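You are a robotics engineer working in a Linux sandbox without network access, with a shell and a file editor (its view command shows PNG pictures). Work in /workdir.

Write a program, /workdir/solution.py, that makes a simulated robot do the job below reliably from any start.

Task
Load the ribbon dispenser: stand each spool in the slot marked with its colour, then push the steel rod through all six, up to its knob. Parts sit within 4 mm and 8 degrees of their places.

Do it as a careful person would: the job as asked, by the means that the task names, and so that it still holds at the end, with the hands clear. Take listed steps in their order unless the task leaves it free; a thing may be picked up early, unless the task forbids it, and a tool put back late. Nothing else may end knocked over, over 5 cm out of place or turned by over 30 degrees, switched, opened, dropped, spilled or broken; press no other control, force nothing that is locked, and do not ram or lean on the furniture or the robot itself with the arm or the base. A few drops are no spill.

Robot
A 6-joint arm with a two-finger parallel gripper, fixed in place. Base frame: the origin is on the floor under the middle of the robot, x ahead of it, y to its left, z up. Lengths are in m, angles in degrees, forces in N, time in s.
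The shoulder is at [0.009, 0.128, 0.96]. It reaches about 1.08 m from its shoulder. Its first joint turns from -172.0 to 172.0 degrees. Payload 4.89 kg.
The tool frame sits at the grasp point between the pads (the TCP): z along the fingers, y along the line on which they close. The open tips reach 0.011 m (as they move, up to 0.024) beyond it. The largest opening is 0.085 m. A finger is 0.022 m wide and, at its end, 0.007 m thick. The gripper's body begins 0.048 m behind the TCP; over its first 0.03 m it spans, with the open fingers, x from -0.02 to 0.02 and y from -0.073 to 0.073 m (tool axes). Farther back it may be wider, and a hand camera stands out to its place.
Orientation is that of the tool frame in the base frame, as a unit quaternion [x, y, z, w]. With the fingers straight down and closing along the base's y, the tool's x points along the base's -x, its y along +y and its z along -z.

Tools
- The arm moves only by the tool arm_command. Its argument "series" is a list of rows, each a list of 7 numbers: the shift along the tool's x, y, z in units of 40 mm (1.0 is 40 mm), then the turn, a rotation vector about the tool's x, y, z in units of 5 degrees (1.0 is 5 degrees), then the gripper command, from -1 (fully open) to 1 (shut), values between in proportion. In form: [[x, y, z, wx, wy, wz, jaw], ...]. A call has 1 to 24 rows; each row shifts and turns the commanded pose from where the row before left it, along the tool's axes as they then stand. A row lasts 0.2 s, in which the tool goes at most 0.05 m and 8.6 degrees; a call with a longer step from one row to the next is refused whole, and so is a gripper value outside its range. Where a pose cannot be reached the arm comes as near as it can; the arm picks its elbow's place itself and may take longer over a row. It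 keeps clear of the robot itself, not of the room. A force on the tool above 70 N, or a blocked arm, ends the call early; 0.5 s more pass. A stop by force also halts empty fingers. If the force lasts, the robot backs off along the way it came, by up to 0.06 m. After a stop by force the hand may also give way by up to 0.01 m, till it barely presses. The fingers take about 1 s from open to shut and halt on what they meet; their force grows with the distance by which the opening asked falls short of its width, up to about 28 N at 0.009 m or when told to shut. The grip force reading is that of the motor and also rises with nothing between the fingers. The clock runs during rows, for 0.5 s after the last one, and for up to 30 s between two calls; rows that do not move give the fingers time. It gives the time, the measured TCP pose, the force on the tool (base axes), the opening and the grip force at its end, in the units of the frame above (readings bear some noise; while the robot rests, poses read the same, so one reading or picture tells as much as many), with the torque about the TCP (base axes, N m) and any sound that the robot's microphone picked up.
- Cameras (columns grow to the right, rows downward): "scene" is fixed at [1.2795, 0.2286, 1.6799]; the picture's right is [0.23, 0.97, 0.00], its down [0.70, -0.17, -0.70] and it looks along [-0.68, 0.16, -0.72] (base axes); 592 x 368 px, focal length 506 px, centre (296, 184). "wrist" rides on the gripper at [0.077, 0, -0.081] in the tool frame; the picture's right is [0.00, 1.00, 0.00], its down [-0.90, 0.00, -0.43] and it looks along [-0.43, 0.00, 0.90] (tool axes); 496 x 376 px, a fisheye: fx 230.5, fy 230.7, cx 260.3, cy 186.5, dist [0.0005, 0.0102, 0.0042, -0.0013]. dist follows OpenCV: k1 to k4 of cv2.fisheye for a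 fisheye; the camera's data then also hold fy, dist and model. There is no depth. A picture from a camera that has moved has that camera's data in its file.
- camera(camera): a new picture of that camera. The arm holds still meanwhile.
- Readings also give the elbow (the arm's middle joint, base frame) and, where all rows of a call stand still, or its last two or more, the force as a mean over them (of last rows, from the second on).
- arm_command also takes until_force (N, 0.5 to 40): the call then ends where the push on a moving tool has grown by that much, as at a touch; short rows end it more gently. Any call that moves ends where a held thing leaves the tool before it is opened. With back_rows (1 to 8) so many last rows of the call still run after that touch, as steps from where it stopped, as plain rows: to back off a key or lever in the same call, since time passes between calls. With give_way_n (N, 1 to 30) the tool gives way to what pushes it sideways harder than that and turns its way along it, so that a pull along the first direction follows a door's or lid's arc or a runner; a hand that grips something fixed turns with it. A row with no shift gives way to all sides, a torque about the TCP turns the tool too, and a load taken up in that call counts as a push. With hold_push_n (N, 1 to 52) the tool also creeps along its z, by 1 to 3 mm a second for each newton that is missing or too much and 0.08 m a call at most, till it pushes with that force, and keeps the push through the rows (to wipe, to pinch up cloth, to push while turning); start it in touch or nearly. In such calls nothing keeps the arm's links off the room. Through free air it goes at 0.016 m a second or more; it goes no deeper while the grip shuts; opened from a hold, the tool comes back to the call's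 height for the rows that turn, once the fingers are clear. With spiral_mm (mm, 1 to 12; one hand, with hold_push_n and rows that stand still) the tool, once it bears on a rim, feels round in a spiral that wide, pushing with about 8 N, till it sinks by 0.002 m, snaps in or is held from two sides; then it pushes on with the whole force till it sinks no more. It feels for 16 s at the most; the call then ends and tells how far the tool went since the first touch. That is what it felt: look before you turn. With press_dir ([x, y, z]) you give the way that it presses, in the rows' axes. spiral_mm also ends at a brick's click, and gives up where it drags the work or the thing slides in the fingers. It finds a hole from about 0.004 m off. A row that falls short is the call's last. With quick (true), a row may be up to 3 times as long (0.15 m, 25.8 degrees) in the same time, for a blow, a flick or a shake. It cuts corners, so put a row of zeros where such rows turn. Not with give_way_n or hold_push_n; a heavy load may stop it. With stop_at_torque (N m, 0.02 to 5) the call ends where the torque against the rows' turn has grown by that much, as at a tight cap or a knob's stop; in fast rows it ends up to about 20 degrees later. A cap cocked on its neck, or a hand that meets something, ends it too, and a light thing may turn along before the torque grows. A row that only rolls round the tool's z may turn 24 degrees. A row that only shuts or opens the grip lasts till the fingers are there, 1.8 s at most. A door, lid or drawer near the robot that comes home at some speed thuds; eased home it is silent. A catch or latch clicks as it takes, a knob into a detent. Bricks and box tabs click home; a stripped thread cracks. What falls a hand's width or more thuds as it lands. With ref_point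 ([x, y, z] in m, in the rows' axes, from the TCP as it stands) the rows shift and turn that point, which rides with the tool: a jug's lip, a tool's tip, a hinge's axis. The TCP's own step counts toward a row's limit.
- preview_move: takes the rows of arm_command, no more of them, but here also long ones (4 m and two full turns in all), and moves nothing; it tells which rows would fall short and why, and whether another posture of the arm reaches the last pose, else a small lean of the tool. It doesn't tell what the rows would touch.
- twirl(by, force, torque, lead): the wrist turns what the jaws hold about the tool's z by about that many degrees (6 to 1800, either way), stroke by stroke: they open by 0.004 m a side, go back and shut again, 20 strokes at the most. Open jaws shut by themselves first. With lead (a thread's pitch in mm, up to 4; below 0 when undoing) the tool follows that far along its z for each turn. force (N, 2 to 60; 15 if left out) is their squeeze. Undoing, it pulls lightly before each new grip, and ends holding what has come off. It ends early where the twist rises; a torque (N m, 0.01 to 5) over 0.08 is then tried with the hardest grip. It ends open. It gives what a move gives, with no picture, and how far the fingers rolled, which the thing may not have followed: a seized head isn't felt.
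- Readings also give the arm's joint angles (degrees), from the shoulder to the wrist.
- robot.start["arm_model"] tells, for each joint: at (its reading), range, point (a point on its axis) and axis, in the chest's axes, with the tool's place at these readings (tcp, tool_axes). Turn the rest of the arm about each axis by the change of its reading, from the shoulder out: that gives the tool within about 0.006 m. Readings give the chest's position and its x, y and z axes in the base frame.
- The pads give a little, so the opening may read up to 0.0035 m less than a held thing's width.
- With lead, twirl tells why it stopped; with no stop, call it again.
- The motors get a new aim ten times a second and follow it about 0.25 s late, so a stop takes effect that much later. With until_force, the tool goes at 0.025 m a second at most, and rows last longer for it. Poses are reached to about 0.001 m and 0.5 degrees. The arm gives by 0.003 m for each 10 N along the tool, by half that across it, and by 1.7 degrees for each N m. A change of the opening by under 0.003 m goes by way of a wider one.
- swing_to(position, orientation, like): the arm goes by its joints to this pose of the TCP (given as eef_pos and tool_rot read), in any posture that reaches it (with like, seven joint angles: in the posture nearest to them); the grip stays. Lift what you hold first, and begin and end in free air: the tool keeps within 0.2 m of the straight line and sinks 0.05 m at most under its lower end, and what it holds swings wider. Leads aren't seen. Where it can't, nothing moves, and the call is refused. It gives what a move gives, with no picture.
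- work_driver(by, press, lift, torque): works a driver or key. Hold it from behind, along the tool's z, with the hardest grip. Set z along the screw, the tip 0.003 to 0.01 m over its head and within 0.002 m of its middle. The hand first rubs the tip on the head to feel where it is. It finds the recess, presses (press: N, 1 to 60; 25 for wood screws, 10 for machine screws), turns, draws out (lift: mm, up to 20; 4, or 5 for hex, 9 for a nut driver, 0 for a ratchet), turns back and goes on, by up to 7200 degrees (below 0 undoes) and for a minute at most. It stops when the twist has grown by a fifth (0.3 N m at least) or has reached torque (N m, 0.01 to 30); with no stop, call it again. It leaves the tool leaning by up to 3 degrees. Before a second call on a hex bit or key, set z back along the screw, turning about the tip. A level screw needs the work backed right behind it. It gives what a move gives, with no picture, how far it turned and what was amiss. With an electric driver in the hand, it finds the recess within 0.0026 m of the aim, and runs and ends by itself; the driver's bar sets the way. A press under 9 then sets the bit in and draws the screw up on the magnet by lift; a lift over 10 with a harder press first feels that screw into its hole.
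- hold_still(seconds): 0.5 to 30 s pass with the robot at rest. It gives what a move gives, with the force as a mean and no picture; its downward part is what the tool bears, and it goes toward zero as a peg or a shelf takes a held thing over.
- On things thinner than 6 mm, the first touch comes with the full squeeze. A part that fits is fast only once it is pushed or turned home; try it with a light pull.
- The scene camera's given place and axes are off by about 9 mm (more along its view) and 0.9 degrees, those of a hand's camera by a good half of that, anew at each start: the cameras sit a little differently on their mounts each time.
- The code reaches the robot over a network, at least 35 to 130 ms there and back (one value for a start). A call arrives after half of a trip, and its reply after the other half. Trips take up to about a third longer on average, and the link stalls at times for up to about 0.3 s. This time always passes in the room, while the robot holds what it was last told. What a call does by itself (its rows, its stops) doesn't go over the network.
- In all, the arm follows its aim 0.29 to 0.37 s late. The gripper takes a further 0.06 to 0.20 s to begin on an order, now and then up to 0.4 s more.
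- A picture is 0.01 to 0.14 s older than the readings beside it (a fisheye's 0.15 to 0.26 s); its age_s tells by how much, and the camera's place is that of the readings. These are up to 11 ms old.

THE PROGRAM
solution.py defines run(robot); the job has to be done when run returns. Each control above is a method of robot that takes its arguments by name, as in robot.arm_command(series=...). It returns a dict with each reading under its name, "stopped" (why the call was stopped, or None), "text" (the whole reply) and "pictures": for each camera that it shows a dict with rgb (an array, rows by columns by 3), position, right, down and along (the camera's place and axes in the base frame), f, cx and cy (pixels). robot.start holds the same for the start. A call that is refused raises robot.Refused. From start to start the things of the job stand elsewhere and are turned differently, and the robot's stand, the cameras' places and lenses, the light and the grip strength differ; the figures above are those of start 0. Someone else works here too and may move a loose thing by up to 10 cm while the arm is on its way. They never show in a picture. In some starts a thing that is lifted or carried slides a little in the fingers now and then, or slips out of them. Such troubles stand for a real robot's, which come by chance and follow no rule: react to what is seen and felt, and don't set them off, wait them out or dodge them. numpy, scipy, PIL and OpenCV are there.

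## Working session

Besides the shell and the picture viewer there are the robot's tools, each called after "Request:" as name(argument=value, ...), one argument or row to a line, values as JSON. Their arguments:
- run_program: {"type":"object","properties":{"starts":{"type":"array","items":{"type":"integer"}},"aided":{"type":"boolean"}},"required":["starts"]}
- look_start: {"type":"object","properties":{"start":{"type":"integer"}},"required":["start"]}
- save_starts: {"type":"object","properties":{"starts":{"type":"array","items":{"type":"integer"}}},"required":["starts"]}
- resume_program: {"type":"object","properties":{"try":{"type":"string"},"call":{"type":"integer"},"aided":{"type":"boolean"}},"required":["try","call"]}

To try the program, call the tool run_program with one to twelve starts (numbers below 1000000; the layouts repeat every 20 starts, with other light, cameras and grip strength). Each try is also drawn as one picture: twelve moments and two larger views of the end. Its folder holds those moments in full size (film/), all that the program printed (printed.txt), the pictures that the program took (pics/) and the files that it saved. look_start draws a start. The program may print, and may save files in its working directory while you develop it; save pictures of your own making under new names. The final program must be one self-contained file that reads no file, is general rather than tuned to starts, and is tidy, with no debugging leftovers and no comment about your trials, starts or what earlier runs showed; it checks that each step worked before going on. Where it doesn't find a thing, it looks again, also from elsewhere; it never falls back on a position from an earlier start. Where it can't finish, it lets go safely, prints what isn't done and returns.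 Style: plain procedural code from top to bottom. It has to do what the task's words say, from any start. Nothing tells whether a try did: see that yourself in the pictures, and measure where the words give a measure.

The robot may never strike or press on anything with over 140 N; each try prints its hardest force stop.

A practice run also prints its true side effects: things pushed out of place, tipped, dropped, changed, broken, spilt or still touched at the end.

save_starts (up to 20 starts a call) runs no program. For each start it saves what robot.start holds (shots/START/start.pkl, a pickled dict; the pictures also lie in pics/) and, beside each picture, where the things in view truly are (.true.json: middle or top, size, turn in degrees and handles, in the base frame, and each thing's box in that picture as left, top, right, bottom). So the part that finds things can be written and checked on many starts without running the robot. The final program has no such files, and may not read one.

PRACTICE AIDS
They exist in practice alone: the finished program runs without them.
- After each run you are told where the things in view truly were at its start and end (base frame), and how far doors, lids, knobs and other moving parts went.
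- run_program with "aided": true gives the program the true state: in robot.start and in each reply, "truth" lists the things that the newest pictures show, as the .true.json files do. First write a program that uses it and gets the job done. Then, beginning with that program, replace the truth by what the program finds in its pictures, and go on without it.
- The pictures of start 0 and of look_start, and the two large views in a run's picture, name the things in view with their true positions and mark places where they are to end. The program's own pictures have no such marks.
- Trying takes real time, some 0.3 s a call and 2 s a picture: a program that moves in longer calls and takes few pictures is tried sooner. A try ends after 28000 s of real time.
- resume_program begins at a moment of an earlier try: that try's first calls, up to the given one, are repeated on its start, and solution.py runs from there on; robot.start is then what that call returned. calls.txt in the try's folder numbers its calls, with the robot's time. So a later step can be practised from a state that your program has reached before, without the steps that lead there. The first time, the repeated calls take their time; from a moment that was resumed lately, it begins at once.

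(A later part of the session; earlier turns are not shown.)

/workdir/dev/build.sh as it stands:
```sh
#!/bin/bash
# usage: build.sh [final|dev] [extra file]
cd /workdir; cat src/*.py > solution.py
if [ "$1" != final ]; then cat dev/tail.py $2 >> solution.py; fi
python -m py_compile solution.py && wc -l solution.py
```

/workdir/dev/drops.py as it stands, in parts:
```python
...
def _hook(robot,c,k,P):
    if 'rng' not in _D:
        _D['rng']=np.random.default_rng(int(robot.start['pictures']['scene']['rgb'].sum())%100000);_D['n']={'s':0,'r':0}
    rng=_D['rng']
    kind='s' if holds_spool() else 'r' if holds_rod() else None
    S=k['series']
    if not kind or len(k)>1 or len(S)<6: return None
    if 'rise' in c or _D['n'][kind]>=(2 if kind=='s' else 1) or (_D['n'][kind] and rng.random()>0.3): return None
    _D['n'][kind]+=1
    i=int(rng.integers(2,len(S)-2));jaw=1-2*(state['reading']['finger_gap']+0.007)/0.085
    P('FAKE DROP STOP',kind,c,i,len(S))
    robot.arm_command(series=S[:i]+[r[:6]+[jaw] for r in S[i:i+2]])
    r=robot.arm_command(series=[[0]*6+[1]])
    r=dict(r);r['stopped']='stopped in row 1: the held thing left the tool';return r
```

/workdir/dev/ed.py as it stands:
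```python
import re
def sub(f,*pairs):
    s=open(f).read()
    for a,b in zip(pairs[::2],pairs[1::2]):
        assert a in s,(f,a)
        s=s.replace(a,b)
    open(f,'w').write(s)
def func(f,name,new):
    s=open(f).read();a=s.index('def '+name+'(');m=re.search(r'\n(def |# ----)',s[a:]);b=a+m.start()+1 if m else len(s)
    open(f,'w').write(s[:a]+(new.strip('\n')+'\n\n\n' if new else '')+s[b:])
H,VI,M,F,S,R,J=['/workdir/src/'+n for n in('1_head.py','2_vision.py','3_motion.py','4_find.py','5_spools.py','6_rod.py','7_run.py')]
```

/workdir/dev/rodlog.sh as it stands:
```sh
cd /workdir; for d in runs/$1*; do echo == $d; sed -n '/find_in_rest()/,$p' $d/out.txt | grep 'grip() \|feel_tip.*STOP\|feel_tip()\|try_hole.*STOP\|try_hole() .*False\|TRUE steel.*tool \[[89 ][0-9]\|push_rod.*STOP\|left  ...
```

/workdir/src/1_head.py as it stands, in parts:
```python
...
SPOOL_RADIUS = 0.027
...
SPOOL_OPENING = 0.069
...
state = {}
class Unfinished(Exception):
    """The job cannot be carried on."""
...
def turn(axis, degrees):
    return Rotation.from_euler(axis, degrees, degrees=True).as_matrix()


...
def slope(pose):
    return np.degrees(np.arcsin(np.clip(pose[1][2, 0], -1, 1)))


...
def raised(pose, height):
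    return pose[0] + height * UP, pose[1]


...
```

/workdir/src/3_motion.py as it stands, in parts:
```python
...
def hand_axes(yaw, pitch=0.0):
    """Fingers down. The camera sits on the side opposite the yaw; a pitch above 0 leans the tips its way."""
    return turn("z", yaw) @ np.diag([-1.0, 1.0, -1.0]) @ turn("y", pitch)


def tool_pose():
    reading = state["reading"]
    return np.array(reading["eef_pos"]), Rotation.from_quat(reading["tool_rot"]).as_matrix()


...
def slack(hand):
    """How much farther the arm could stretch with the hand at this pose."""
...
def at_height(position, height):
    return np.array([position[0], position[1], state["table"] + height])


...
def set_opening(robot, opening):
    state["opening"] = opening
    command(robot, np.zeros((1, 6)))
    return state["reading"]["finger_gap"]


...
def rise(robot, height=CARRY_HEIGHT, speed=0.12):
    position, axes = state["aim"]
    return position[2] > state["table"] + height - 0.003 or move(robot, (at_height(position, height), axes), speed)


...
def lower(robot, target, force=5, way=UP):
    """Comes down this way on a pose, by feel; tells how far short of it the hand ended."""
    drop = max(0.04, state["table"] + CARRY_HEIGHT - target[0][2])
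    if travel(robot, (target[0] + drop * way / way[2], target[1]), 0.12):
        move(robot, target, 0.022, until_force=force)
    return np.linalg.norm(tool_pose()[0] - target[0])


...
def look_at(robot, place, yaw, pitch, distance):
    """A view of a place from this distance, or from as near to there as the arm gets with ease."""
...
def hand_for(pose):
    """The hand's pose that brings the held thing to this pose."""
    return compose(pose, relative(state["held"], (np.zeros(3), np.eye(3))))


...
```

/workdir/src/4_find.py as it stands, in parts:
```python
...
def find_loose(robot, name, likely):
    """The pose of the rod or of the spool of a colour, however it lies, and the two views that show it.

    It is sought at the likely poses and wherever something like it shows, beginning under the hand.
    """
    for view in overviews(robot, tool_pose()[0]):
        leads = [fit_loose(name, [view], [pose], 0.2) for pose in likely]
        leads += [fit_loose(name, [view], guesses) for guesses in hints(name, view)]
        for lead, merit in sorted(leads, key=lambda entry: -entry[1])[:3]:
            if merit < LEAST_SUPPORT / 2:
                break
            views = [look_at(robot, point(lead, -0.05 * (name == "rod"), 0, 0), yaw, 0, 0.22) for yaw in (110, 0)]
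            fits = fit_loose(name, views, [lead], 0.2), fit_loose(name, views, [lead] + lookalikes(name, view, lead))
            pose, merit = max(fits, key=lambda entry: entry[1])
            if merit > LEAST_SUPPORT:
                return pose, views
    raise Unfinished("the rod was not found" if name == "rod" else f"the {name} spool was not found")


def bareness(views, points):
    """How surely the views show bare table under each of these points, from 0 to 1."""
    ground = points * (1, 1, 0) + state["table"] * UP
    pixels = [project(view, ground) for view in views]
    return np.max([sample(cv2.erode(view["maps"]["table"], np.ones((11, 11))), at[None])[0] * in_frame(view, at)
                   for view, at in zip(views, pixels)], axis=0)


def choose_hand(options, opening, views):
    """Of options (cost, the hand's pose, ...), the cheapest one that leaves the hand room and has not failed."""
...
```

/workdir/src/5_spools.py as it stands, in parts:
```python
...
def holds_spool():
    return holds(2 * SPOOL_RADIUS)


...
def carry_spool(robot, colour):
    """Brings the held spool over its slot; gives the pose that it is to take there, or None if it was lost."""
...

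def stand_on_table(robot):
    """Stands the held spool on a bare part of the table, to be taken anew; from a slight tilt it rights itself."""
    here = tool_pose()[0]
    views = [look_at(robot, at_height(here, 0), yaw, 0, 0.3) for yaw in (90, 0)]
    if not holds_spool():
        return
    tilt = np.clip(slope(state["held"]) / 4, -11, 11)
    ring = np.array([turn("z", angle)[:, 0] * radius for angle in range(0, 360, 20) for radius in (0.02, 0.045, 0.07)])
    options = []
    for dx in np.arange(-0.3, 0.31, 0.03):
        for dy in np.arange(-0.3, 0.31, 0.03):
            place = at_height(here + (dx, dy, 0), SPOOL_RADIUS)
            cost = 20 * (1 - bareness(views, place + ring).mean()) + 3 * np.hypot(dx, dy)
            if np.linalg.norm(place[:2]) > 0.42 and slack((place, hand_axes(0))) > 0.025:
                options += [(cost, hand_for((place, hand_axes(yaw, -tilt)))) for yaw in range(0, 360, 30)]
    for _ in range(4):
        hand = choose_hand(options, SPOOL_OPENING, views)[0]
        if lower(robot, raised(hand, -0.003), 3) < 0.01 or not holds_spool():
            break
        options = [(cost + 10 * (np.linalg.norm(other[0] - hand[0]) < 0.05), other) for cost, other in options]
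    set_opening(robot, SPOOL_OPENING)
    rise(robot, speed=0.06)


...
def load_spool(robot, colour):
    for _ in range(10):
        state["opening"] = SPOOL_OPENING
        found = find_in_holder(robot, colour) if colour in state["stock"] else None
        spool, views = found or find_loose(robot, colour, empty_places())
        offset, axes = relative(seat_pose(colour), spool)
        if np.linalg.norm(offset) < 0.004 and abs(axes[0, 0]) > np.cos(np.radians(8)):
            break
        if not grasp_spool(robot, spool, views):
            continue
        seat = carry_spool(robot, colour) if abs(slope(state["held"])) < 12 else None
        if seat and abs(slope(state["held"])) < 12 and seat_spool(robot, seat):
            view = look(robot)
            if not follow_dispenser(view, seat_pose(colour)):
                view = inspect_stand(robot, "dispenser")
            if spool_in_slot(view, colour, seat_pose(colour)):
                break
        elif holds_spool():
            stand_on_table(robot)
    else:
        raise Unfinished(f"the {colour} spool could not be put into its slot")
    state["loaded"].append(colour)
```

View /tmp/sheet.png

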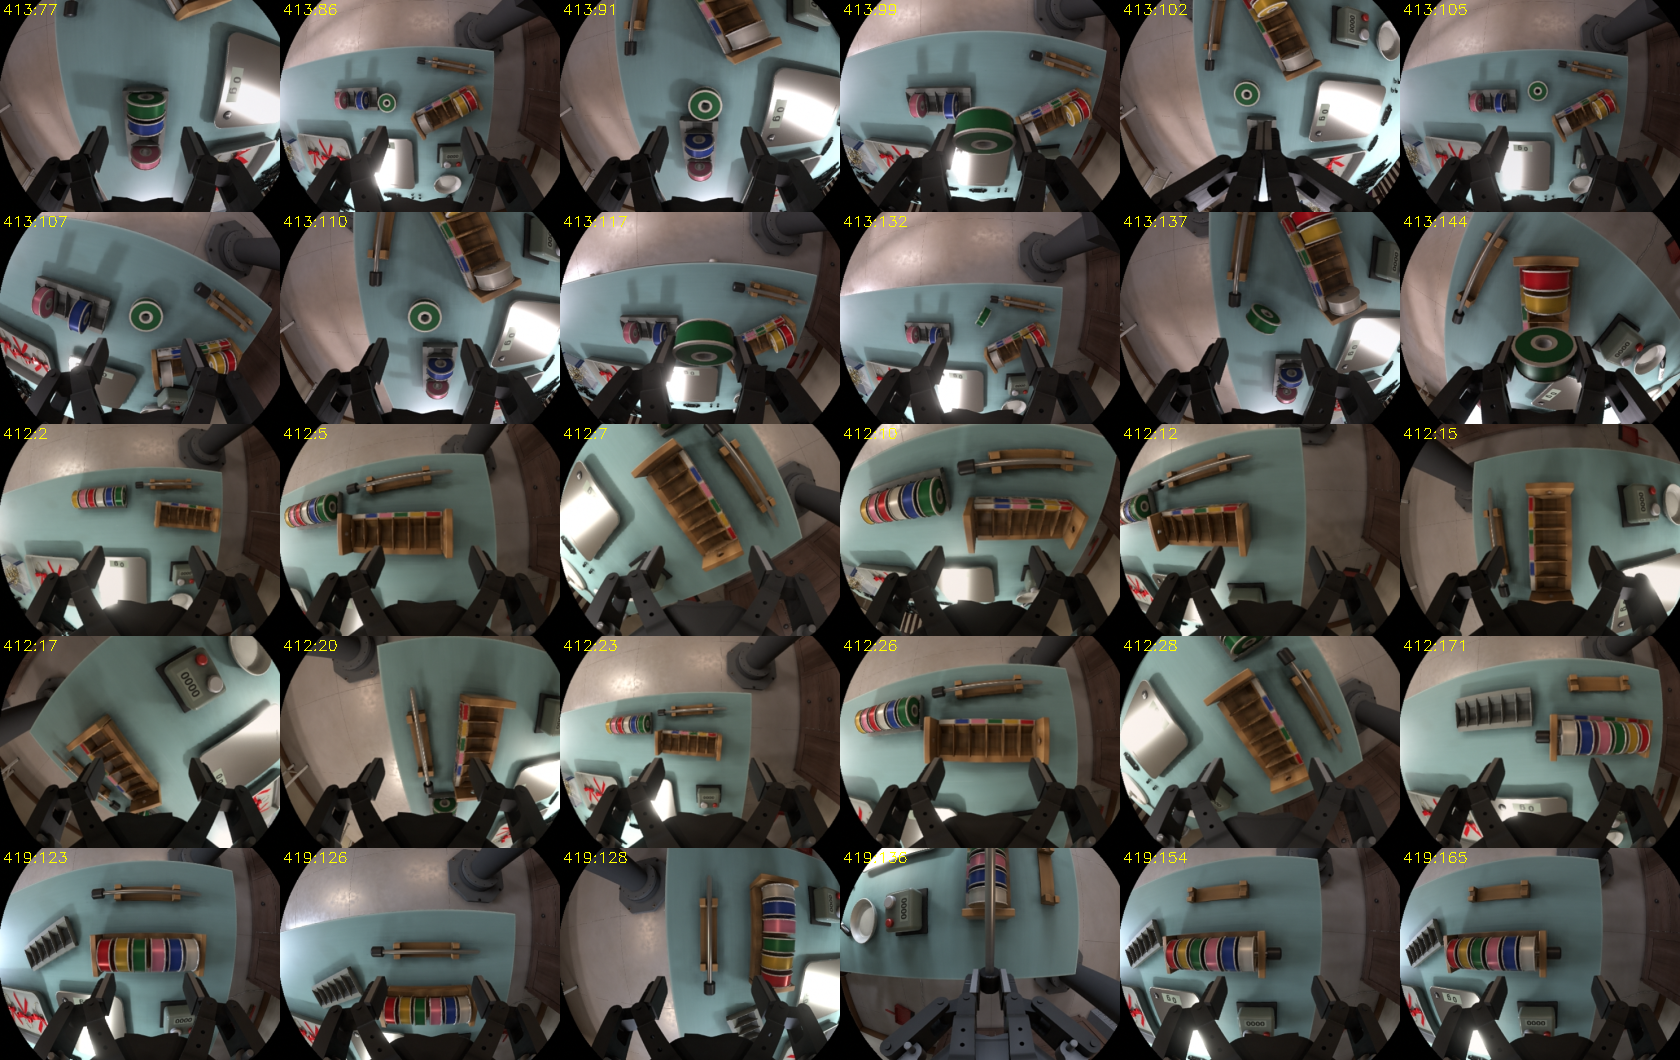

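```bash
cd /workdir; python - <<'E'
exec(open('dev/ed.py').read())
func(S,'stand_on_table','''
def stand_on_table(robot, views=()):
    """Stands the held spool on a bare part of the table, to be taken anew; from a slight tilt it rights itself."""
    here = tool_pose()[0]
    views = views or [look_at(robot, at_height(here, 0), yaw, 0, 0.22) for yaw in (90, 0)]
    if not holds_spool():
        return
    tilt = np.clip(slope(state["held"]) / 4, -11, 11)
    ring = np.array([turn("z", angle)[:, 0] * radius for angle in range(0, 360, 20) for radius in (0.02, 0.045, 0.07)])
    options = []
    for dx in np.arange(-0.3, 0.31, 0.03):
        for dy in np.arange(-0.3, 0.31, 0.03):
            place = at_height(here + (dx, dy, 0), SPOOL_RADIUS)
            cost = 20 * (1 - bareness(views, place + ring).mean()) + 3 * np.hypot(dx, dy)
            if np.linalg.norm(place[:2]) > 0.42 and slack((place, hand_axes(0))) > 0.025:
                options += [(cost, hand_for((place, hand_axes(yaw, -tilt)))) for yaw in range(0, 360, 30)]
    for _ in range(4):
        hand = choose_hand(options, SPOOL_OPENING, views)[0]
        if lower(robot, raised(hand, -0.003), 3) < 0.01 or not holds_spool():
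            break
        options = [(cost + 10 * (np.linalg.norm(other[0] - hand[0]) < 0.05), other) for cost, other in options]
    set_opening(robot, SPOOL_OPENING)
    rise(robot, speed=0.06)
''')
sub(S,'''        seat = carry_spool(robot, colour) if abs(slope(state["held"])) < 12 else None
''','''        if abs(slope(state["held"])) > 12:
            stand_on_table(robot, views)
            continue
        seat = carry_spool(robot, colour)
''','0, 0.22) for yaw in (90, 0)]','0, 0.3) for yaw in (90, 0)]')
sub(F,'''and the two views that show it.''','''and the views that show it.''','''                return pose, views
    raise Unfinished("the rod was''','''                return pose, views + [view]
    raise Unfinished("the rod was''')
E
grep -n 'views' src/6_rod.py | head -30
sed "s/'r' if holds_rod() else None/None/; s/(2 if kind=='s' else 1) or (_D\['n'\]\[kind\] and rng.random()>0.3)/2 or rng.random()>0.5 or 'lower' in c or 'look_at' in c or 'stand_on' in c/" dev/drops.py > dev/drops_s.py; cat dev/drops_s.py; dev/build.sh dev dev/drops_s.py
```

```text
20:    """The rod's pose and two views of it, if it still lies in its rest."""
21:    views = [inspect_stand(robot, "rest", 90)]
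24:    views.append(look_at(robot, point(rod, -0.06, 0, 0), heading(rod), 15, 0.2))
25:    rod, _ = search(views, model, rod, (0.006, 0.001, 0, 0, 0, 0.5), scenery())
26:    rod = refine(views, model, rod, (0.003, 0.001, 0, 0, 0, 0.5), scenery())
27:    return (rod, views) if soundness(views[1:], model, rod, scenery()) > SOUND["rod"] else None
30:def rolled_clear(rod, views, opening=ROD_OPENING):
34:    return choose_hand([(cost, hand_for(rolled), rolled) for cost, rolled in rods], opening, views)
37:def grasp_rod(robot, rod, views):
46:    return grip(robot, *rolled_clear(rod, views), ROD_OPENING, KNOB_WIDTH)
49:def grasp_shaft(robot, rod, views):
56:        options.append((2 * (1 - bareness(views, beside).mean()) + 30 * abs(x + 0.085), hand))
57:    return grip(robot, choose_hand(options, SHAFT_OPENING, views)[0], rod, SHAFT_OPENING, 2 * ROD_RADIUS)
60:def rake_rod(robot, rod, views):
64:    if lower(robot, rolled_clear(rod, views, 0)[0], 3) < 0.008:
166:        rod, views = found or find_loose(robot, "rod", [compose(state["rest"], ROD_IN_REST), rod_on_axis(0)])
171:            if grasp_shaft(robot, rod, views):
174:                rake_rod(robot, rod, views)
176:        elif grasp_rod(robot, rod, views):

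_D={}
def _hook(robot,c,k,P):
    if 'rng' not in _D:
        _D['rng']=np.random.default_rng(int(robot.start['pictures']['scene']['rgb'].sum())%100000);_D['n']={'s':0,'r':0}
    rng=_D['rng']
    kind='s' if holds_spool() else None
    S=k['series']
    if not kind or len(k)>1 or len(S)<6: return None
    if 'rise' in c or _D['n'][kind]>=2 or rng.random()>0.5 or 'lower' in c or 'look_at' in c or 'stand_on' in c: return None
    _D['n'][kind]+=1
    i=int(rng.integers(2,len(S)-2));jaw=1-2*(state['reading']['finger_gap']+0.007)/0.085
    P('FAKE DROP STOP',kind,c,i,len(S))
    robot.arm_command(series=S[:i]+[r[:6]+[jaw] for r in S[i:i+2]])
    r=robot.arm_command(series=[[0]*6+[1]])
    r=dict(r);r['stopped']='stopped in row 1: the held thing left the tool';return r
1442 solution.py
```

Request:
run_program(
  starts=[500,503,506,509,511,514,517,522],
  aided=true,
)

```text
start 500: the program ran to its end; ended at 420 s after 143 calls; force stops 0; side effects: none; picture: runs/050_start500/film.png
truly, at the start (base frame, m): ribbon dispenser middle [0.428, 0.534, 0.733], turned 165.0 degrees; red spool middle [0.726, 0.473, 0.736], turned -67.0 degrees; gold spool middle [0.774, 0.493, 0.736], turned -67.0 degrees; green spool middle [0.654, 0.442, 0.736], turned -67.0 degrees; pink spool middle [0.75, 0.483, 0.736], turned -67.0 degrees; blue spool middle [0.678, 0.453, 0.736], turned -67.0 degrees; white spool middle [0.702, 0.463, 0.736], turned -67.0 degrees; steel rod middle [0.464, 0.385, 0.725], turned -90.0 degrees; tally counter clear key middle [0.41, 0.692, 0.755], slid to -0.0 (shut 0.0, open 0.005)
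truly, at the end (base frame, m): ribbon dispenser middle [0.428, 0.533, 0.733], turned 165.0 degrees; red spool middle [0.492, 0.517, 0.746], turned -105.0 degrees; gold spool middle [0.465, 0.523, 0.746], turned -105.0 degrees; green spool middle [0.44, 0.531, 0.746], turned -105.0 degrees; pink spool middle [0.415, 0.538, 0.746], turned -105.0 degrees; blue spool middle [0.39, 0.544, 0.746], turned -104.0 degrees; white spool middle [0.365, 0.55, 0.746], turned -105.0 degrees; steel rod middle [0.416, 0.537, 0.745], turned 78.0 degrees; tally counter clear key middle [0.41, 0.692, 0.755], slid to -0.0 (shut 0.0, open 0.005); tally counter count key middle [0.444, 0.692, 0.755], slid to -0.0 (shut 0.0, open 0.005); tally counter middle [0.43, 0.68, 0.728], turned 180.0 degrees; rod rest middle [0.463, 0.384, 0.716], turned 0.0 degrees; small dish middle [0.43, 0.81, 0.718], turned 180.0 degrees; kitchen scale middle [0.635, 0.73, 0.714], turned 0.0 degrees; marker cap middle [0.42, 0.91, 0.714], turned 150.0 degrees; kitchen scale tare button middle [0.69, 0.644, 0.724], slid to -0.0 (shut 0.0, open 0.002)
truly, parts that move: tally counter clear key slides from 0 (shut) to 5 (open) mm: -0 at the start, -0 to -0 on the way, -0 at the end; kitchen scale tare button slides from 0 (shut) to 2 (open) mm: -0 at the start, -0 to -0 on the way, -0 at the end; tally counter count key slides from 0 (shut) to 5 (open) mm: -0 at the start, -0 to -0 on the way, -0 at the end
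Done: six spools stand in their slots and the rod is in up to its knob.

start 503: the program ran to its end; ended at 571 s after 191 calls; force stops 0; side effects: none; picture: runs/050_start503/film.png
truly, at the start (base frame, m): ribbon dispenser middle [0.546, 0.608, 0.733], turned 7.0 degrees; red spool middle [0.686, 0.499, 0.736], turned -90.0 degrees; gold spool middle [0.738, 0.499, 0.736], turned -90.0 degrees; green spool middle [0.608, 0.499, 0.736], turned -90.0 degrees; pink spool middle [0.712, 0.499, 0.736], turned -90.0 degrees; blue spool middle [0.634, 0.499, 0.736], turned -90.0 degrees; white spool middle [0.66, 0.499, 0.736], turned -90.0 degrees; steel rod middle [0.442, 0.495, 0.725], turned -83.0 degrees; rod rest middle [0.441, 0.494, 0.716], turned 7.0 degrees; spool holder middle [0.673, 0.498, 0.714], turned 0.0 degrees
truly, at the end (base frame, m): ribbon dispenser middle [0.546, 0.609, 0.733], turned 7.0 degrees; red spool middle [0.482, 0.601, 0.746], turned -83.0 degrees; gold spool middle [0.507, 0.604, 0.746], turned -83.0 degrees; green spool middle [0.533, 0.607, 0.746], turned -83.0 degrees; pink spool middle [0.614, 0.557, 0.737], turned 140.0 degrees; blue spool middle [0.637, 0.502, 0.736], turned 93.0 degrees; white spool middle [0.611, 0.618, 0.746], turned -83.0 degrees; steel rod middle [0.442, 0.495, 0.725], turned -83.0 degrees; spool holder middle [0.676, 0.505, 0.714], turned 3.0 degrees; kitchen scale tare button middle [0.69, 0.694, 0.724], slid to -0.0 (shut 0.0, open 0.002); rod rest middle [0.441, 0.494, 0.716], turned 7.0 degrees; tally counter count key middle [0.444, 0.742, 0.755], slid to -0.0 (shut 0.0, open 0.005); kitchen scale middle [0.635, 0.78, 0.714], turned 0.0 degrees; tally counter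 middle [0.43, 0.73, 0.728], turned 180.0 degrees; tally counter clear key middle [0.41, 0.742, 0.755], slid to -0.0 (shut 0.0, open 0.005); gold elastic cord middle [0.824, 0.752, 0.71]
truly, parts that move: tally counter count key slides from 0 (shut) to 5 (open) mm: -0 at the start, -0 to -0 on the way, -0 at the end; tally counter clear key slides from 0 (shut) to 5 (open) mm: -0 at the start, -0 to -0 on the way, -0 at the end; kitchen scale tare button slides from 0 (shut) to 2 (open) mm: -0 at the start, -0 to -0 on the way, -0 at the end
Not done (the pink spool could not be put into its slot). Not in place: pink spool, blue spool, rod.

start 506: the program ran to its end; ended at 706 s after 207 calls; force stops 0; side effects: none; picture: runs/050_start506/film.png
truly, at the start (base frame, m): ribbon dispenser middle [0.44, 0.617, 0.733], turned -11.0 degrees; red spool middle [0.682, 0.577, 0.736], turned -73.0 degrees; gold spool middle [0.732, 0.592, 0.736], turned -73.0 degrees; green spool middle [0.607, 0.554, 0.736], turned -73.0 degrees; pink spool middle [0.707, 0.584, 0.736], turned -73.0 degrees; blue spool middle [0.632, 0.562, 0.736], turned -73.0 degrees; white spool middle [0.657, 0.569, 0.736], turned -73.0 degrees; steel rod middle [0.422, 0.521, 0.725], turned -97.0 degrees; rod rest middle [0.421, 0.52, 0.716], turned -7.0 degrees
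truly, at the end (base frame, m): ribbon dispenser middle [0.438, 0.617, 0.733], turned -11.0 degrees; red spool middle [0.374, 0.63, 0.746], turned -101.0 degrees; gold spool middle [0.4, 0.625, 0.746], turned -102.0 degrees; green spool middle [0.425, 0.619, 0.746], turned 80.0 degrees; pink spool middle [0.451, 0.615, 0.746], turned -101.0 degrees; blue spool middle [0.477, 0.608, 0.746], turned 79.0 degrees; white spool middle [0.502, 0.603, 0.746], turned -101.0 degrees; steel rod middle [0.451, 0.614, 0.745], turned -102.0 degrees; spool holder middle [0.673, 0.574, 0.714], turned 16.0 degrees; rod rest middle [0.42, 0.517, 0.716], turned -5.0 degrees; tally counter count key middle [0.444, 0.792, 0.755], slid to -0.0 (shut 0.0, open 0.005); tally counter clear key middle [0.41, 0.792, 0.755], slid to -0.0 (shut 0.0, open 0.005); tally counter middle [0.43, 0.78, 0.728], turned 180.0 degrees; kitchen scale tare button middle [0.69, 0.744, 0.724], slid to -0.0 (shut 0.0, open 0.002); kitchen scale middle [0.635, 0.83, 0.714], turned 0.0 degrees; small dish middle [0.43, 0.91, 0.718], turned 180.0 degrees
truly, parts that move: tally counter count key slides from 0 (shut) to 5 (open) mm: -0 at the start, -0 to -0 on the way, -0 at the end; tally counter clear key slides from 0 (shut) to 5 (open) mm: -0 at the start, -0 to -0 on the way, -0 at the end; kitchen scale tare button slides from 0 (shut) to 2 (open) mm: -0 at the start, -0 to -0 on the way, -0 at the end
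Done: six spools stand in their slots and the rod is in up to its knob.

start 509: the program ran to its end; ended at 675 s after 196 calls; force stops 0; side effects: none; picture: runs/050_start509/film.png
truly, at the start (base frame, m): ribbon dispenser middle [0.344, 0.545, 0.733], turned 1.0 degrees; red spool middle [0.641, 0.599, 0.736], turned -94.0 degrees; gold spool middle [0.693, 0.595, 0.736], turned -94.0 degrees; green spool middle [0.564, 0.605, 0.736], turned -94.0 degrees; pink spool middle [0.667, 0.597, 0.736], turned -94.0 degrees; blue spool middle [0.59, 0.603, 0.736], turned -94.0 degrees; white spool middle [0.615, 0.601, 0.736], turned -94.0 degrees; steel rod middle [0.37, 0.449, 0.725], turned -97.0 degrees; rod rest middle [0.369, 0.448, 0.716], turned -7.0 degrees
truly, at the end (base frame, m): ribbon dispenser middle [0.343, 0.544, 0.733], turned 1.0 degrees; red spool middle [0.278, 0.544, 0.746], turned -89.0 degrees; gold spool middle [0.303, 0.543, 0.746], turned -89.0 degrees; green spool middle [0.33, 0.545, 0.746], turned -89.0 degrees; pink spool middle [0.356, 0.545, 0.746], turned -89.0 degrees; blue spool middle [0.382, 0.545, 0.746], turned -89.0 degrees; white spool middle [0.407, 0.545, 0.746], turned -89.0 degrees; steel rod middle [0.356, 0.544, 0.745], turned -81.0 degrees; rod rest middle [0.369, 0.448, 0.716], turned -7.0 degrees; tally counter count key middle [0.344, 0.742, 0.755], slid to -0.0 (shut 0.0, open 0.005); tally counter clear key middle [0.31, 0.742, 0.755], slid to -0.0 (shut 0.0, open 0.005); tally counter middle [0.33, 0.73, 0.728], turned 180.0 degrees; kitchen scale tare button middle [0.59, 0.694, 0.724], slid to -0.0 (shut 0.0, open 0.002); spool holder middle [0.628, 0.599, 0.714], turned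 -4.0 degrees; kitchen scale middle [0.535, 0.78, 0.714], turned 0.0 degrees; small dish middle [0.33, 0.86, 0.718], turned 180.0 degrees
truly, parts that move: kitchen scale tare button slides from 0 (shut) to 2 (open) mm: -0 at the start, -0 to -0 on the way, -0 at the end; tally counter count key slides from 0 (shut) to 5 (open) mm: -0 at the start, -0 to -0 on the way, -0 at the end; tally counter clear key slides from 0 (shut) to 5 (open) mm: -0 at the start, -0 to -0 on the way, -0 at the end
Done: six spools stand in their slots and the rod is in up to its knob.

start 511: the program ran to its end; ended at 343 s after 133 calls; force stops 0; side effects: none; picture: runs/050_start511/film.png
truly, at the start (base frame, m): ribbon dispenser middle [0.319, 0.72, 0.733], turned 7.0 degrees; red spool middle [0.589, 0.603, 0.736], turned -115.0 degrees; gold spool middle [0.636, 0.582, 0.736], turned -115.0 degrees; green spool middle [0.518, 0.636, 0.736], turned -115.0 degrees; pink spool middle [0.613, 0.593, 0.736], turned -115.0 degrees; blue spool middle [0.542, 0.625, 0.736], turned -115.0 degrees; white spool middle [0.565, 0.614, 0.736], turned -115.0 degrees; steel rod middle [0.334, 0.617, 0.725], turned -73.0 degrees; rod rest middle [0.334, 0.616, 0.716], turned 17.0 degrees; tally counter clear key middle [0.31, 0.842, 0.755], slid to -0.0 (shut 0.0, open 0.005)
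truly, at the end (base frame, m): ribbon dispenser middle [0.301, 0.694, 0.733], turned 5.0 degrees; red spool middle [0.236, 0.687, 0.746], turned 95.0 degrees; gold spool middle [0.261, 0.69, 0.746], turned -85.0 degrees; green spool middle [0.288, 0.692, 0.746], turned 95.0 degrees; pink spool middle [0.313, 0.695, 0.746], turned -85.0 degrees; blue spool middle [0.34, 0.698, 0.746], turned -86.0 degrees; white spool middle [0.365, 0.7, 0.746], turned -85.0 degrees; steel rod middle [0.314, 0.695, 0.745], turned -84.0 degrees; tally counter count key middle [0.344, 0.842, 0.755], slid to -0.0 (shut 0.0, open 0.005); tally counter clear key middle [0.31, 0.842, 0.755], slid to -0.0 (shut 0.0, open 0.005); tally counter middle [0.33, 0.83, 0.728], turned 180.0 degrees; rod rest middle [0.334, 0.616, 0.716], turned 17.0 degrees; kitchen scale tare button middle [0.59, 0.794, 0.724], slid to -0.0 (shut 0.0, open 0.002); kitchen scale middle [0.535, 0.88, 0.714], turned 0.0 degrees; spool holder middle [0.577, 0.609, 0.714], turned -24.0 degrees; small dish middle [0.33, 0.96, 0.718], turned 180.0 degrees
truly, parts that move: tally counter clear key slides from 0 (shut) to 5 (open) mm: -0 at the start, -0 to -0 on the way, -0 at the end; tally counter count key slides from 0 (shut) to 5 (open) mm: -0 at the start, -0 to -0 on the way, -0 at the end; kitchen scale tare button slides from 0 (shut) to 2 (open) mm: -0 at the start, -0 to -0 on the way, -0 at the end
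Done: six spools stand in their slots and the rod is in up to its knob.

start 514: the program ran to its end; ended at 538 s after 168 calls; force stops 0; side effects: none; picture: runs/050_start514/film.png
truly, at the start (base frame, m): ribbon dispenser middle [0.301, 0.452, 0.733], turned -8.0 degrees; red spool middle [0.526, 0.431, 0.736], turned -119.0 degrees; gold spool middle [0.572, 0.406, 0.736], turned -119.0 degrees; green spool middle [0.458, 0.468, 0.736], turned -119.0 degrees; pink spool middle [0.549, 0.418, 0.736], turned -119.0 degrees; blue spool middle [0.48, 0.456, 0.736], turned -119.0 degrees; white spool middle [0.503, 0.443, 0.736], turned -119.0 degrees; steel rod middle [0.271, 0.355, 0.725], turned -99.0 degrees; tally counter clear key middle [0.26, 0.642, 0.755], slid to -0.0 (shut 0.0, open 0.005); tally counter count key middle [0.294, 0.642, 0.755], slid to -0.0 (shut 0.0, open 0.005); tally counter middle [0.28, 0.63, 0.728], turned 180.0 degrees; small dish middle [0.28, 0.76, 0.718], turned 180.0 degrees
truly, at the end (base frame, m): ribbon dispenser middle [0.3, 0.452, 0.733], turned -7.0 degrees; red spool middle [0.235, 0.461, 0.746], turned 82.0 degrees; gold spool middle [0.261, 0.458, 0.746], turned -98.0 degrees; green spool middle [0.287, 0.453, 0.746], turned 83.0 degrees; pink spool middle [0.313, 0.451, 0.746], turned 82.0 degrees; blue spool middle [0.338, 0.448, 0.746], turned -97.0 degrees; white spool middle [0.364, 0.444, 0.746], turned -97.0 degrees; steel rod middle [0.314, 0.451, 0.745], turned 46.0 degrees; spool holder middle [0.514, 0.439, 0.714], turned -28.0 degrees; rod rest middle [0.27, 0.354, 0.716], turned -9.0 degrees; tally counter count key middle [0.294, 0.642, 0.755], slid to -0.0 (shut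 0.0, open 0.005); kitchen scale tare button middle [0.54, 0.594, 0.724], slid to -0.0 (shut 0.0, open 0.002); tally counter middle [0.28, 0.63, 0.728], turned 180.0 degrees; tally counter clear key middle [0.26, 0.642, 0.755], slid to -0.0 (shut 0.0, open 0.005); kitchen scale middle [0.485, 0.68, 0.714], turned 0.0 degrees; small dish middle [0.28, 0.76, 0.718], turned 180.0 degrees
truly, parts that move: tally counter clear key slides from 0 (shut) to 5 (open) mm: -0 at the start, -0 to -0 on the way, -0 at the end; tally counter count key slides from 0 (shut) to 5 (open) mm: -0 at the start, -0 to -0 on the way, -0 at the end; kitchen scale tare button slides from 0 (shut) to 2 (open) mm: -0 at the start, -0 to -0 on the way, -0 at the end
Done: six spools stand in their slots and the rod is in up to its knob.

start 517: the program ran to its end; ended at 421 s after 151 calls; force stops 0; side effects: none; picture: runs/050_start517/film.png
truly, at the start (base frame, m): ribbon dispenser middle [0.318, 0.535, 0.733], turned 9.0 degrees; red spool middle [0.544, 0.51, 0.736], turned -117.0 degrees; gold spool middle [0.59, 0.486, 0.736], turned -117.0 degrees; green spool middle [0.474, 0.545, 0.736], turned -117.0 degrees; pink spool middle [0.567, 0.498, 0.736], turned -117.0 degrees; blue spool middle [0.497, 0.533, 0.736], turned -117.0 degrees; white spool middle [0.521, 0.522, 0.736], turned -117.0 degrees; steel rod middle [0.366, 0.403, 0.725], turned -97.0 degrees; rod rest middle [0.365, 0.402, 0.716], turned -7.0 degrees; spool holder middle [0.532, 0.515, 0.714], turned -27.0 degrees
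truly, at the end (base frame, m): ribbon dispenser middle [0.317, 0.535, 0.733], turned 9.0 degrees; red spool middle [0.252, 0.525, 0.746], turned 99.0 degrees; gold spool middle [0.277, 0.529, 0.746], turned -81.0 degrees; green spool middle [0.303, 0.534, 0.746], turned -81.0 degrees; pink spool middle [0.329, 0.538, 0.746], turned -81.0 degrees; blue spool middle [0.355, 0.542, 0.746], turned -81.0 degrees; white spool middle [0.381, 0.546, 0.746], turned -81.0 degrees; steel rod middle [0.33, 0.537, 0.745], turned 86.0 degrees; tally counter count key middle [0.294, 0.692, 0.755], slid to -0.0 (shut 0.0, open 0.005); spool holder middle [0.532, 0.516, 0.714], turned -27.0 degrees; kitchen scale tare button middle [0.54, 0.644, 0.724], slid to -0.0 (shut 0.0, open 0.002); tally counter clear key middle [0.26, 0.692, 0.755], slid to -0.0 (shut 0.0, open 0.005); tally counter middle [0.28, 0.68, 0.728], turned 180.0 degrees; rod rest middle [0.365, 0.402, 0.716], turned -7.0 degrees; kitchen scale middle [0.485, 0.73, 0.714], turned 0.0 degrees; small dish middle [0.28, 0.81, 0.718], turned 180.0 degrees
truly, parts that move: tally counter count key slides from 0 (shut) to 5 (open) mm: -0 at the start, -0 to -0 on the way, -0 at the end; tally counter clear key slides from 0 (shut) to 5 (open) mm: -0 at the start, -0 to -0 on the way, -0 at the end; kitchen scale tare button slides from 0 (shut) to 2 (open) mm: -0 at the start, -0 to -0 on the way, -0 at the end
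Done: six spools stand in their slots and the rod is in up to its knob.

start 522: the program ran to its end; ended at 366 s after 139 calls; force stops 0; side effects: none; picture: runs/050_start522/film.png
truly, at the start (base frame, m): ribbon dispenser middle [0.423, 0.593, 0.733], turned 174.0 degrees; red spool middle [0.679, 0.592, 0.736], turned -73.0 degrees; gold spool middle [0.729, 0.608, 0.736], turned -73.0 degrees; green spool middle [0.605, 0.569, 0.736], turned -73.0 degrees; pink spool middle [0.704, 0.6, 0.736], turned -73.0 degrees; blue spool middle [0.63, 0.577, 0.736], turned -73.0 degrees; white spool middle [0.654, 0.585, 0.736], turned -73.0 degrees; steel rod middle [0.463, 0.478, 0.725], turned -77.0 degrees; rod rest middle [0.463, 0.477, 0.716], turned 13.0 degrees
truly, at the end (base frame, m): ribbon dispenser middle [0.423, 0.593, 0.733], turned 174.0 degrees; red spool middle [0.487, 0.587, 0.746], turned -96.0 degrees; gold spool middle [0.462, 0.588, 0.746], turned -98.0 degrees; green spool middle [0.437, 0.592, 0.746], turned -97.0 degrees; pink spool middle [0.41, 0.595, 0.746], turned -96.0 degrees; blue spool middle [0.385, 0.598, 0.746], turned -96.0 degrees; white spool middle [0.358, 0.601, 0.746], turned -96.0 degrees; steel rod middle [0.409, 0.595, 0.745], turned 86.0 degrees; tally counter clear key middle [0.36, 0.742, 0.755], slid to -0.0 (shut 0.0, open 0.005); tally counter count key middle [0.394, 0.742, 0.755], slid to -0.0 (shut 0.0, open 0.005); tally counter middle [0.38, 0.73, 0.728], turned 180.0 degrees; rod rest middle [0.463, 0.477, 0.716], turned 13.0 degrees; small dish middle [0.38, 0.86, 0.718], turned 180.0 degrees; kitchen scale middle [0.585, 0.78, 0.714], turned 0.0 degrees; kitchen scale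 tare button middle [0.64, 0.694, 0.724], slid to -0.0 (shut 0.0, open 0.002); marker cap middle [0.37, 0.96, 0.714], turned 150.0 degrees
truly, parts that move: kitchen scale tare button slides from 0 (shut) to 2 (open) mm: -0 at the start, -0 to -0 on the way, -0 at the end; tally counter count key slides from 0 (shut) to 5 (open) mm: -0 at the start, -0 to -0 on the way, -0 at the end; tally counter clear key slides from 0 (shut) to 5 (open) mm: -0 at the start, -0 to -0 on the way, -0 at the end
Done: six spools stand in their slots and the rod is in up to its knob.
```

```bash
cd /workdir; for d in runs/050_*; do echo "$d drops $(grep -c FAKE $d/out.txt) finds $(grep -c 'find_loose(' $d/out.txt) stands $(grep -c 'stand_on_table(' $d/out.txt) failedgrips $(grep -c ' grip().*False' $d/out.txt) left $(grep 'left the' $d/out.txt | grep -vc 'row 1: the held thing left the tool$')"; done; grep -n 'FAKE\|TRUE pink\| grip()\|find_loose(\|choose_hand(\|lower.*STOP\|set_opening<grip' runs/050_start503/out.txt | sed -n '/FAKE/,$p' | tail -42 | sed 's/STOP stopped in/STOP/; s/: the force on the tool changed.*//; s/  */ /g; s/move<//; s/\[[a-z_<]*\] ->//' | cut -c1-140
```

```text
runs/050_start500 drops 2 finds 2 stands 0 failedgrips 0 left 0
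runs/050_start503 drops 1 finds 9 stands 0 failedgrips 9 left 0
runs/050_start506 drops 2 finds 5 stands 2 failedgrips 0 left 1
runs/050_start509 drops 2 finds 5 stands 2 failedgrips 0 left 0
runs/050_start511 drops 1 finds 1 stands 0 failedgrips 0 left 0
runs/050_start514 drops 2 finds 3 stands 1 failedgrips 0 left 0
runs/050_start517 drops 1 finds 2 stands 1 failedgrips 0 left 0
runs/050_start522 drops 2 finds 2 stands 0 failedgrips 0 left 0
176:FAKE DROP STOP s travel<carry_spool 5 13
180: TRUE pink spool [0.612, 0.556, 0.733] 165.0 95 tool [-50.5 -17.6 244.8]
198: find_loose(pink)  (<[611.3 555.5 733.7] 7.0 -5.8>, ({}, {}, {})) 19.0s 
199: choose_hand()  (<[612.4 553.6 742.5] -173.0 5.8>, <[611.3 555.5 733.7] -173.0 5.8>) 0.6s 
201:t222.7 lower<grip n21 [613.7 544.1 784.8] err[ 1.3 -9.5 42.3] F[-0.4, -0.6, 0.5] gap69.3 STOP row 11
204: grip()  False 0.0s <[1.5 0. 8.7] 0.1 0.0>
225: find_loose(pink)  (<[611.5 555.4 733.1] 7.5 -6.1>, ({}, {}, {})) 14.4s 
226: choose_hand()  (<[612.5 555.5 742.1] 7.5 -6.1>, <[611.5 555.4 733.1] 7.5 -6.1>) 0.7s 
229:t264.5 lower<grip n20 [613.1 555. 779.9] err[ 0.6 -0.5 37.8] F[1.1, 0.6, -0.1] gap69.3 STOP row 12
232: grip()  False 0.0s <[1.5 0. 8.7] 0.1 0.0>
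253: find_loose(pink)  (<[611.4 555.6 732.8] 6.7 -6.3>, ({}, {}, {})) 15.3s 
254: choose_hand()  (<[609.7 551.3 740.5] 177.1 -11.3>, <[611.4 555.6 732.8] -173.3 6.3>) 0.6s 
256:t302.4 lower<grip n23 [610.4 522.7 792.5] err[ 0.7 -28.6 52. ] F[-0.7, 0.4, 1.2] gap70.0 STOP row 10
259: grip()  False 0.0s <[1.5 0. 8.7] 0.1 0.0>
278: find_loose(pink)  (<[611.4 555.4 733.5] 7.5 -5.8>, ({}, {}, {})) 13.5s 
279: choose_hand()  (<[612.8 551. 741.2] 7.5 -5.8>, <[611.4 555.4 733.5] 7.5 -5.8>) 0.7s 
282:t342.7 lower<grip n23 [614.9 517.9 797. ] err[ 2.1 -33.1 55.8] F[-0.7, -0.7, 1.0] gap69.5 STOP row 8
285: grip()  False 0.0s <[1.5 0. 8.7] 0.1 0.0>
305: find_loose(pink)  (<[611.8 555.6 733.2] 7.1 -6.4>, ({}, {}, {})) 12.6s 
306: choose_hand()  (<[612.8 555.8 742.2] -172.9 6.4>, <[611.8 555.6 733.2] -172.9 6.4>) 0.6s 
308:t377.8 lower<grip n20 [613.7 557. 780. ] err[ 0.9 1.2 37.8] F[0.3, -1.0, 1.2] gap70.1 STOP row 12
311: grip()  False 0.0s <[1.5 0. 8.7] 0.1 0.0>
331: find_loose(pink)  (<[611.6 555.7 732.7] 7.7 -6.9>, ({}, {}, {})) 14.7s 
332: choose_hand()  (<[613.2 549.5 739. ] -172.3 6.9>, <[611.6 555.7 732.7] -172.3 6.9>) 0.6s 
336:t421.7 lower<grip n24 [612.8 522.6 765.7] err[ -0.4 -26.9 26.7] F[0.0, -0.1, 0.3] gap69.7 STOP row 20
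339: grip()  False 0.0s <[1.5 0. 8.7] 0.1 0.0>
346: TRUE pink spool [0.614, 0.556, 0.737] 144.0 96 tool [-125. 2.6 218.2]
363: find_loose(pink)  (<[613.8 556.2 737.7] 7.0 -7.1>, ({}, {}, {})) 13.1s 
364: choose_hand()  (<[604.6 551.7 745.2] -12.1 26.1>, <[613.8 556.2 737.7] 7.0 -7.1>) 0.7s 
369:t474.7 lower<grip n22 [605.3 547.1 754.5] err[ 0.7 -4.6 9.3] F[0.3, -0.5, 1.1] gap70.0 STOP row 20
372: grip()  False 0.0s <[1.5 0. 8.7] 0.1 0.0>
394: find_loose(pink)  (<[613.9 556.4 737.3] 7.1 -6.9>, ({}, {}, {})) 15.4s 
395: choose_hand()  (<[604.4 555.1 745.6] -173.5 -31.1>, <[613.9 556.4 737.3] -172.9 6.9>) 0.7s 
397:t519.0 lower<grip n19 [603.9 554.3 777.9] err[-0.5 -0.8 32.3] F[0.6, 0.2, 1.0] gap69.6 STOP row 12
400: grip()  False 0.0s <[1.5 0. 8.7] 0.1 0.0>
420: find_loose(pink)  (<[613.7 556.6 737. ] 7.2 -6.6>, ({}, {}, {})) 15.6s 
421: choose_hand()  (<[609.1 555.9 744.6] 6.7 31.4>, <[613.7 556.6 737. ] 7.2 -6.6>) 0.5s 
424:t562.5 lower<grip n20 [610.2 555.1 781.3] err[ 1.1 -0.8 36.7] F[-1.0, -0.6, 2.9] gap69.9 STOP row 12
427: grip()  False 0.0s <[1.5 0. 8.7] 0.1 0.0>
```

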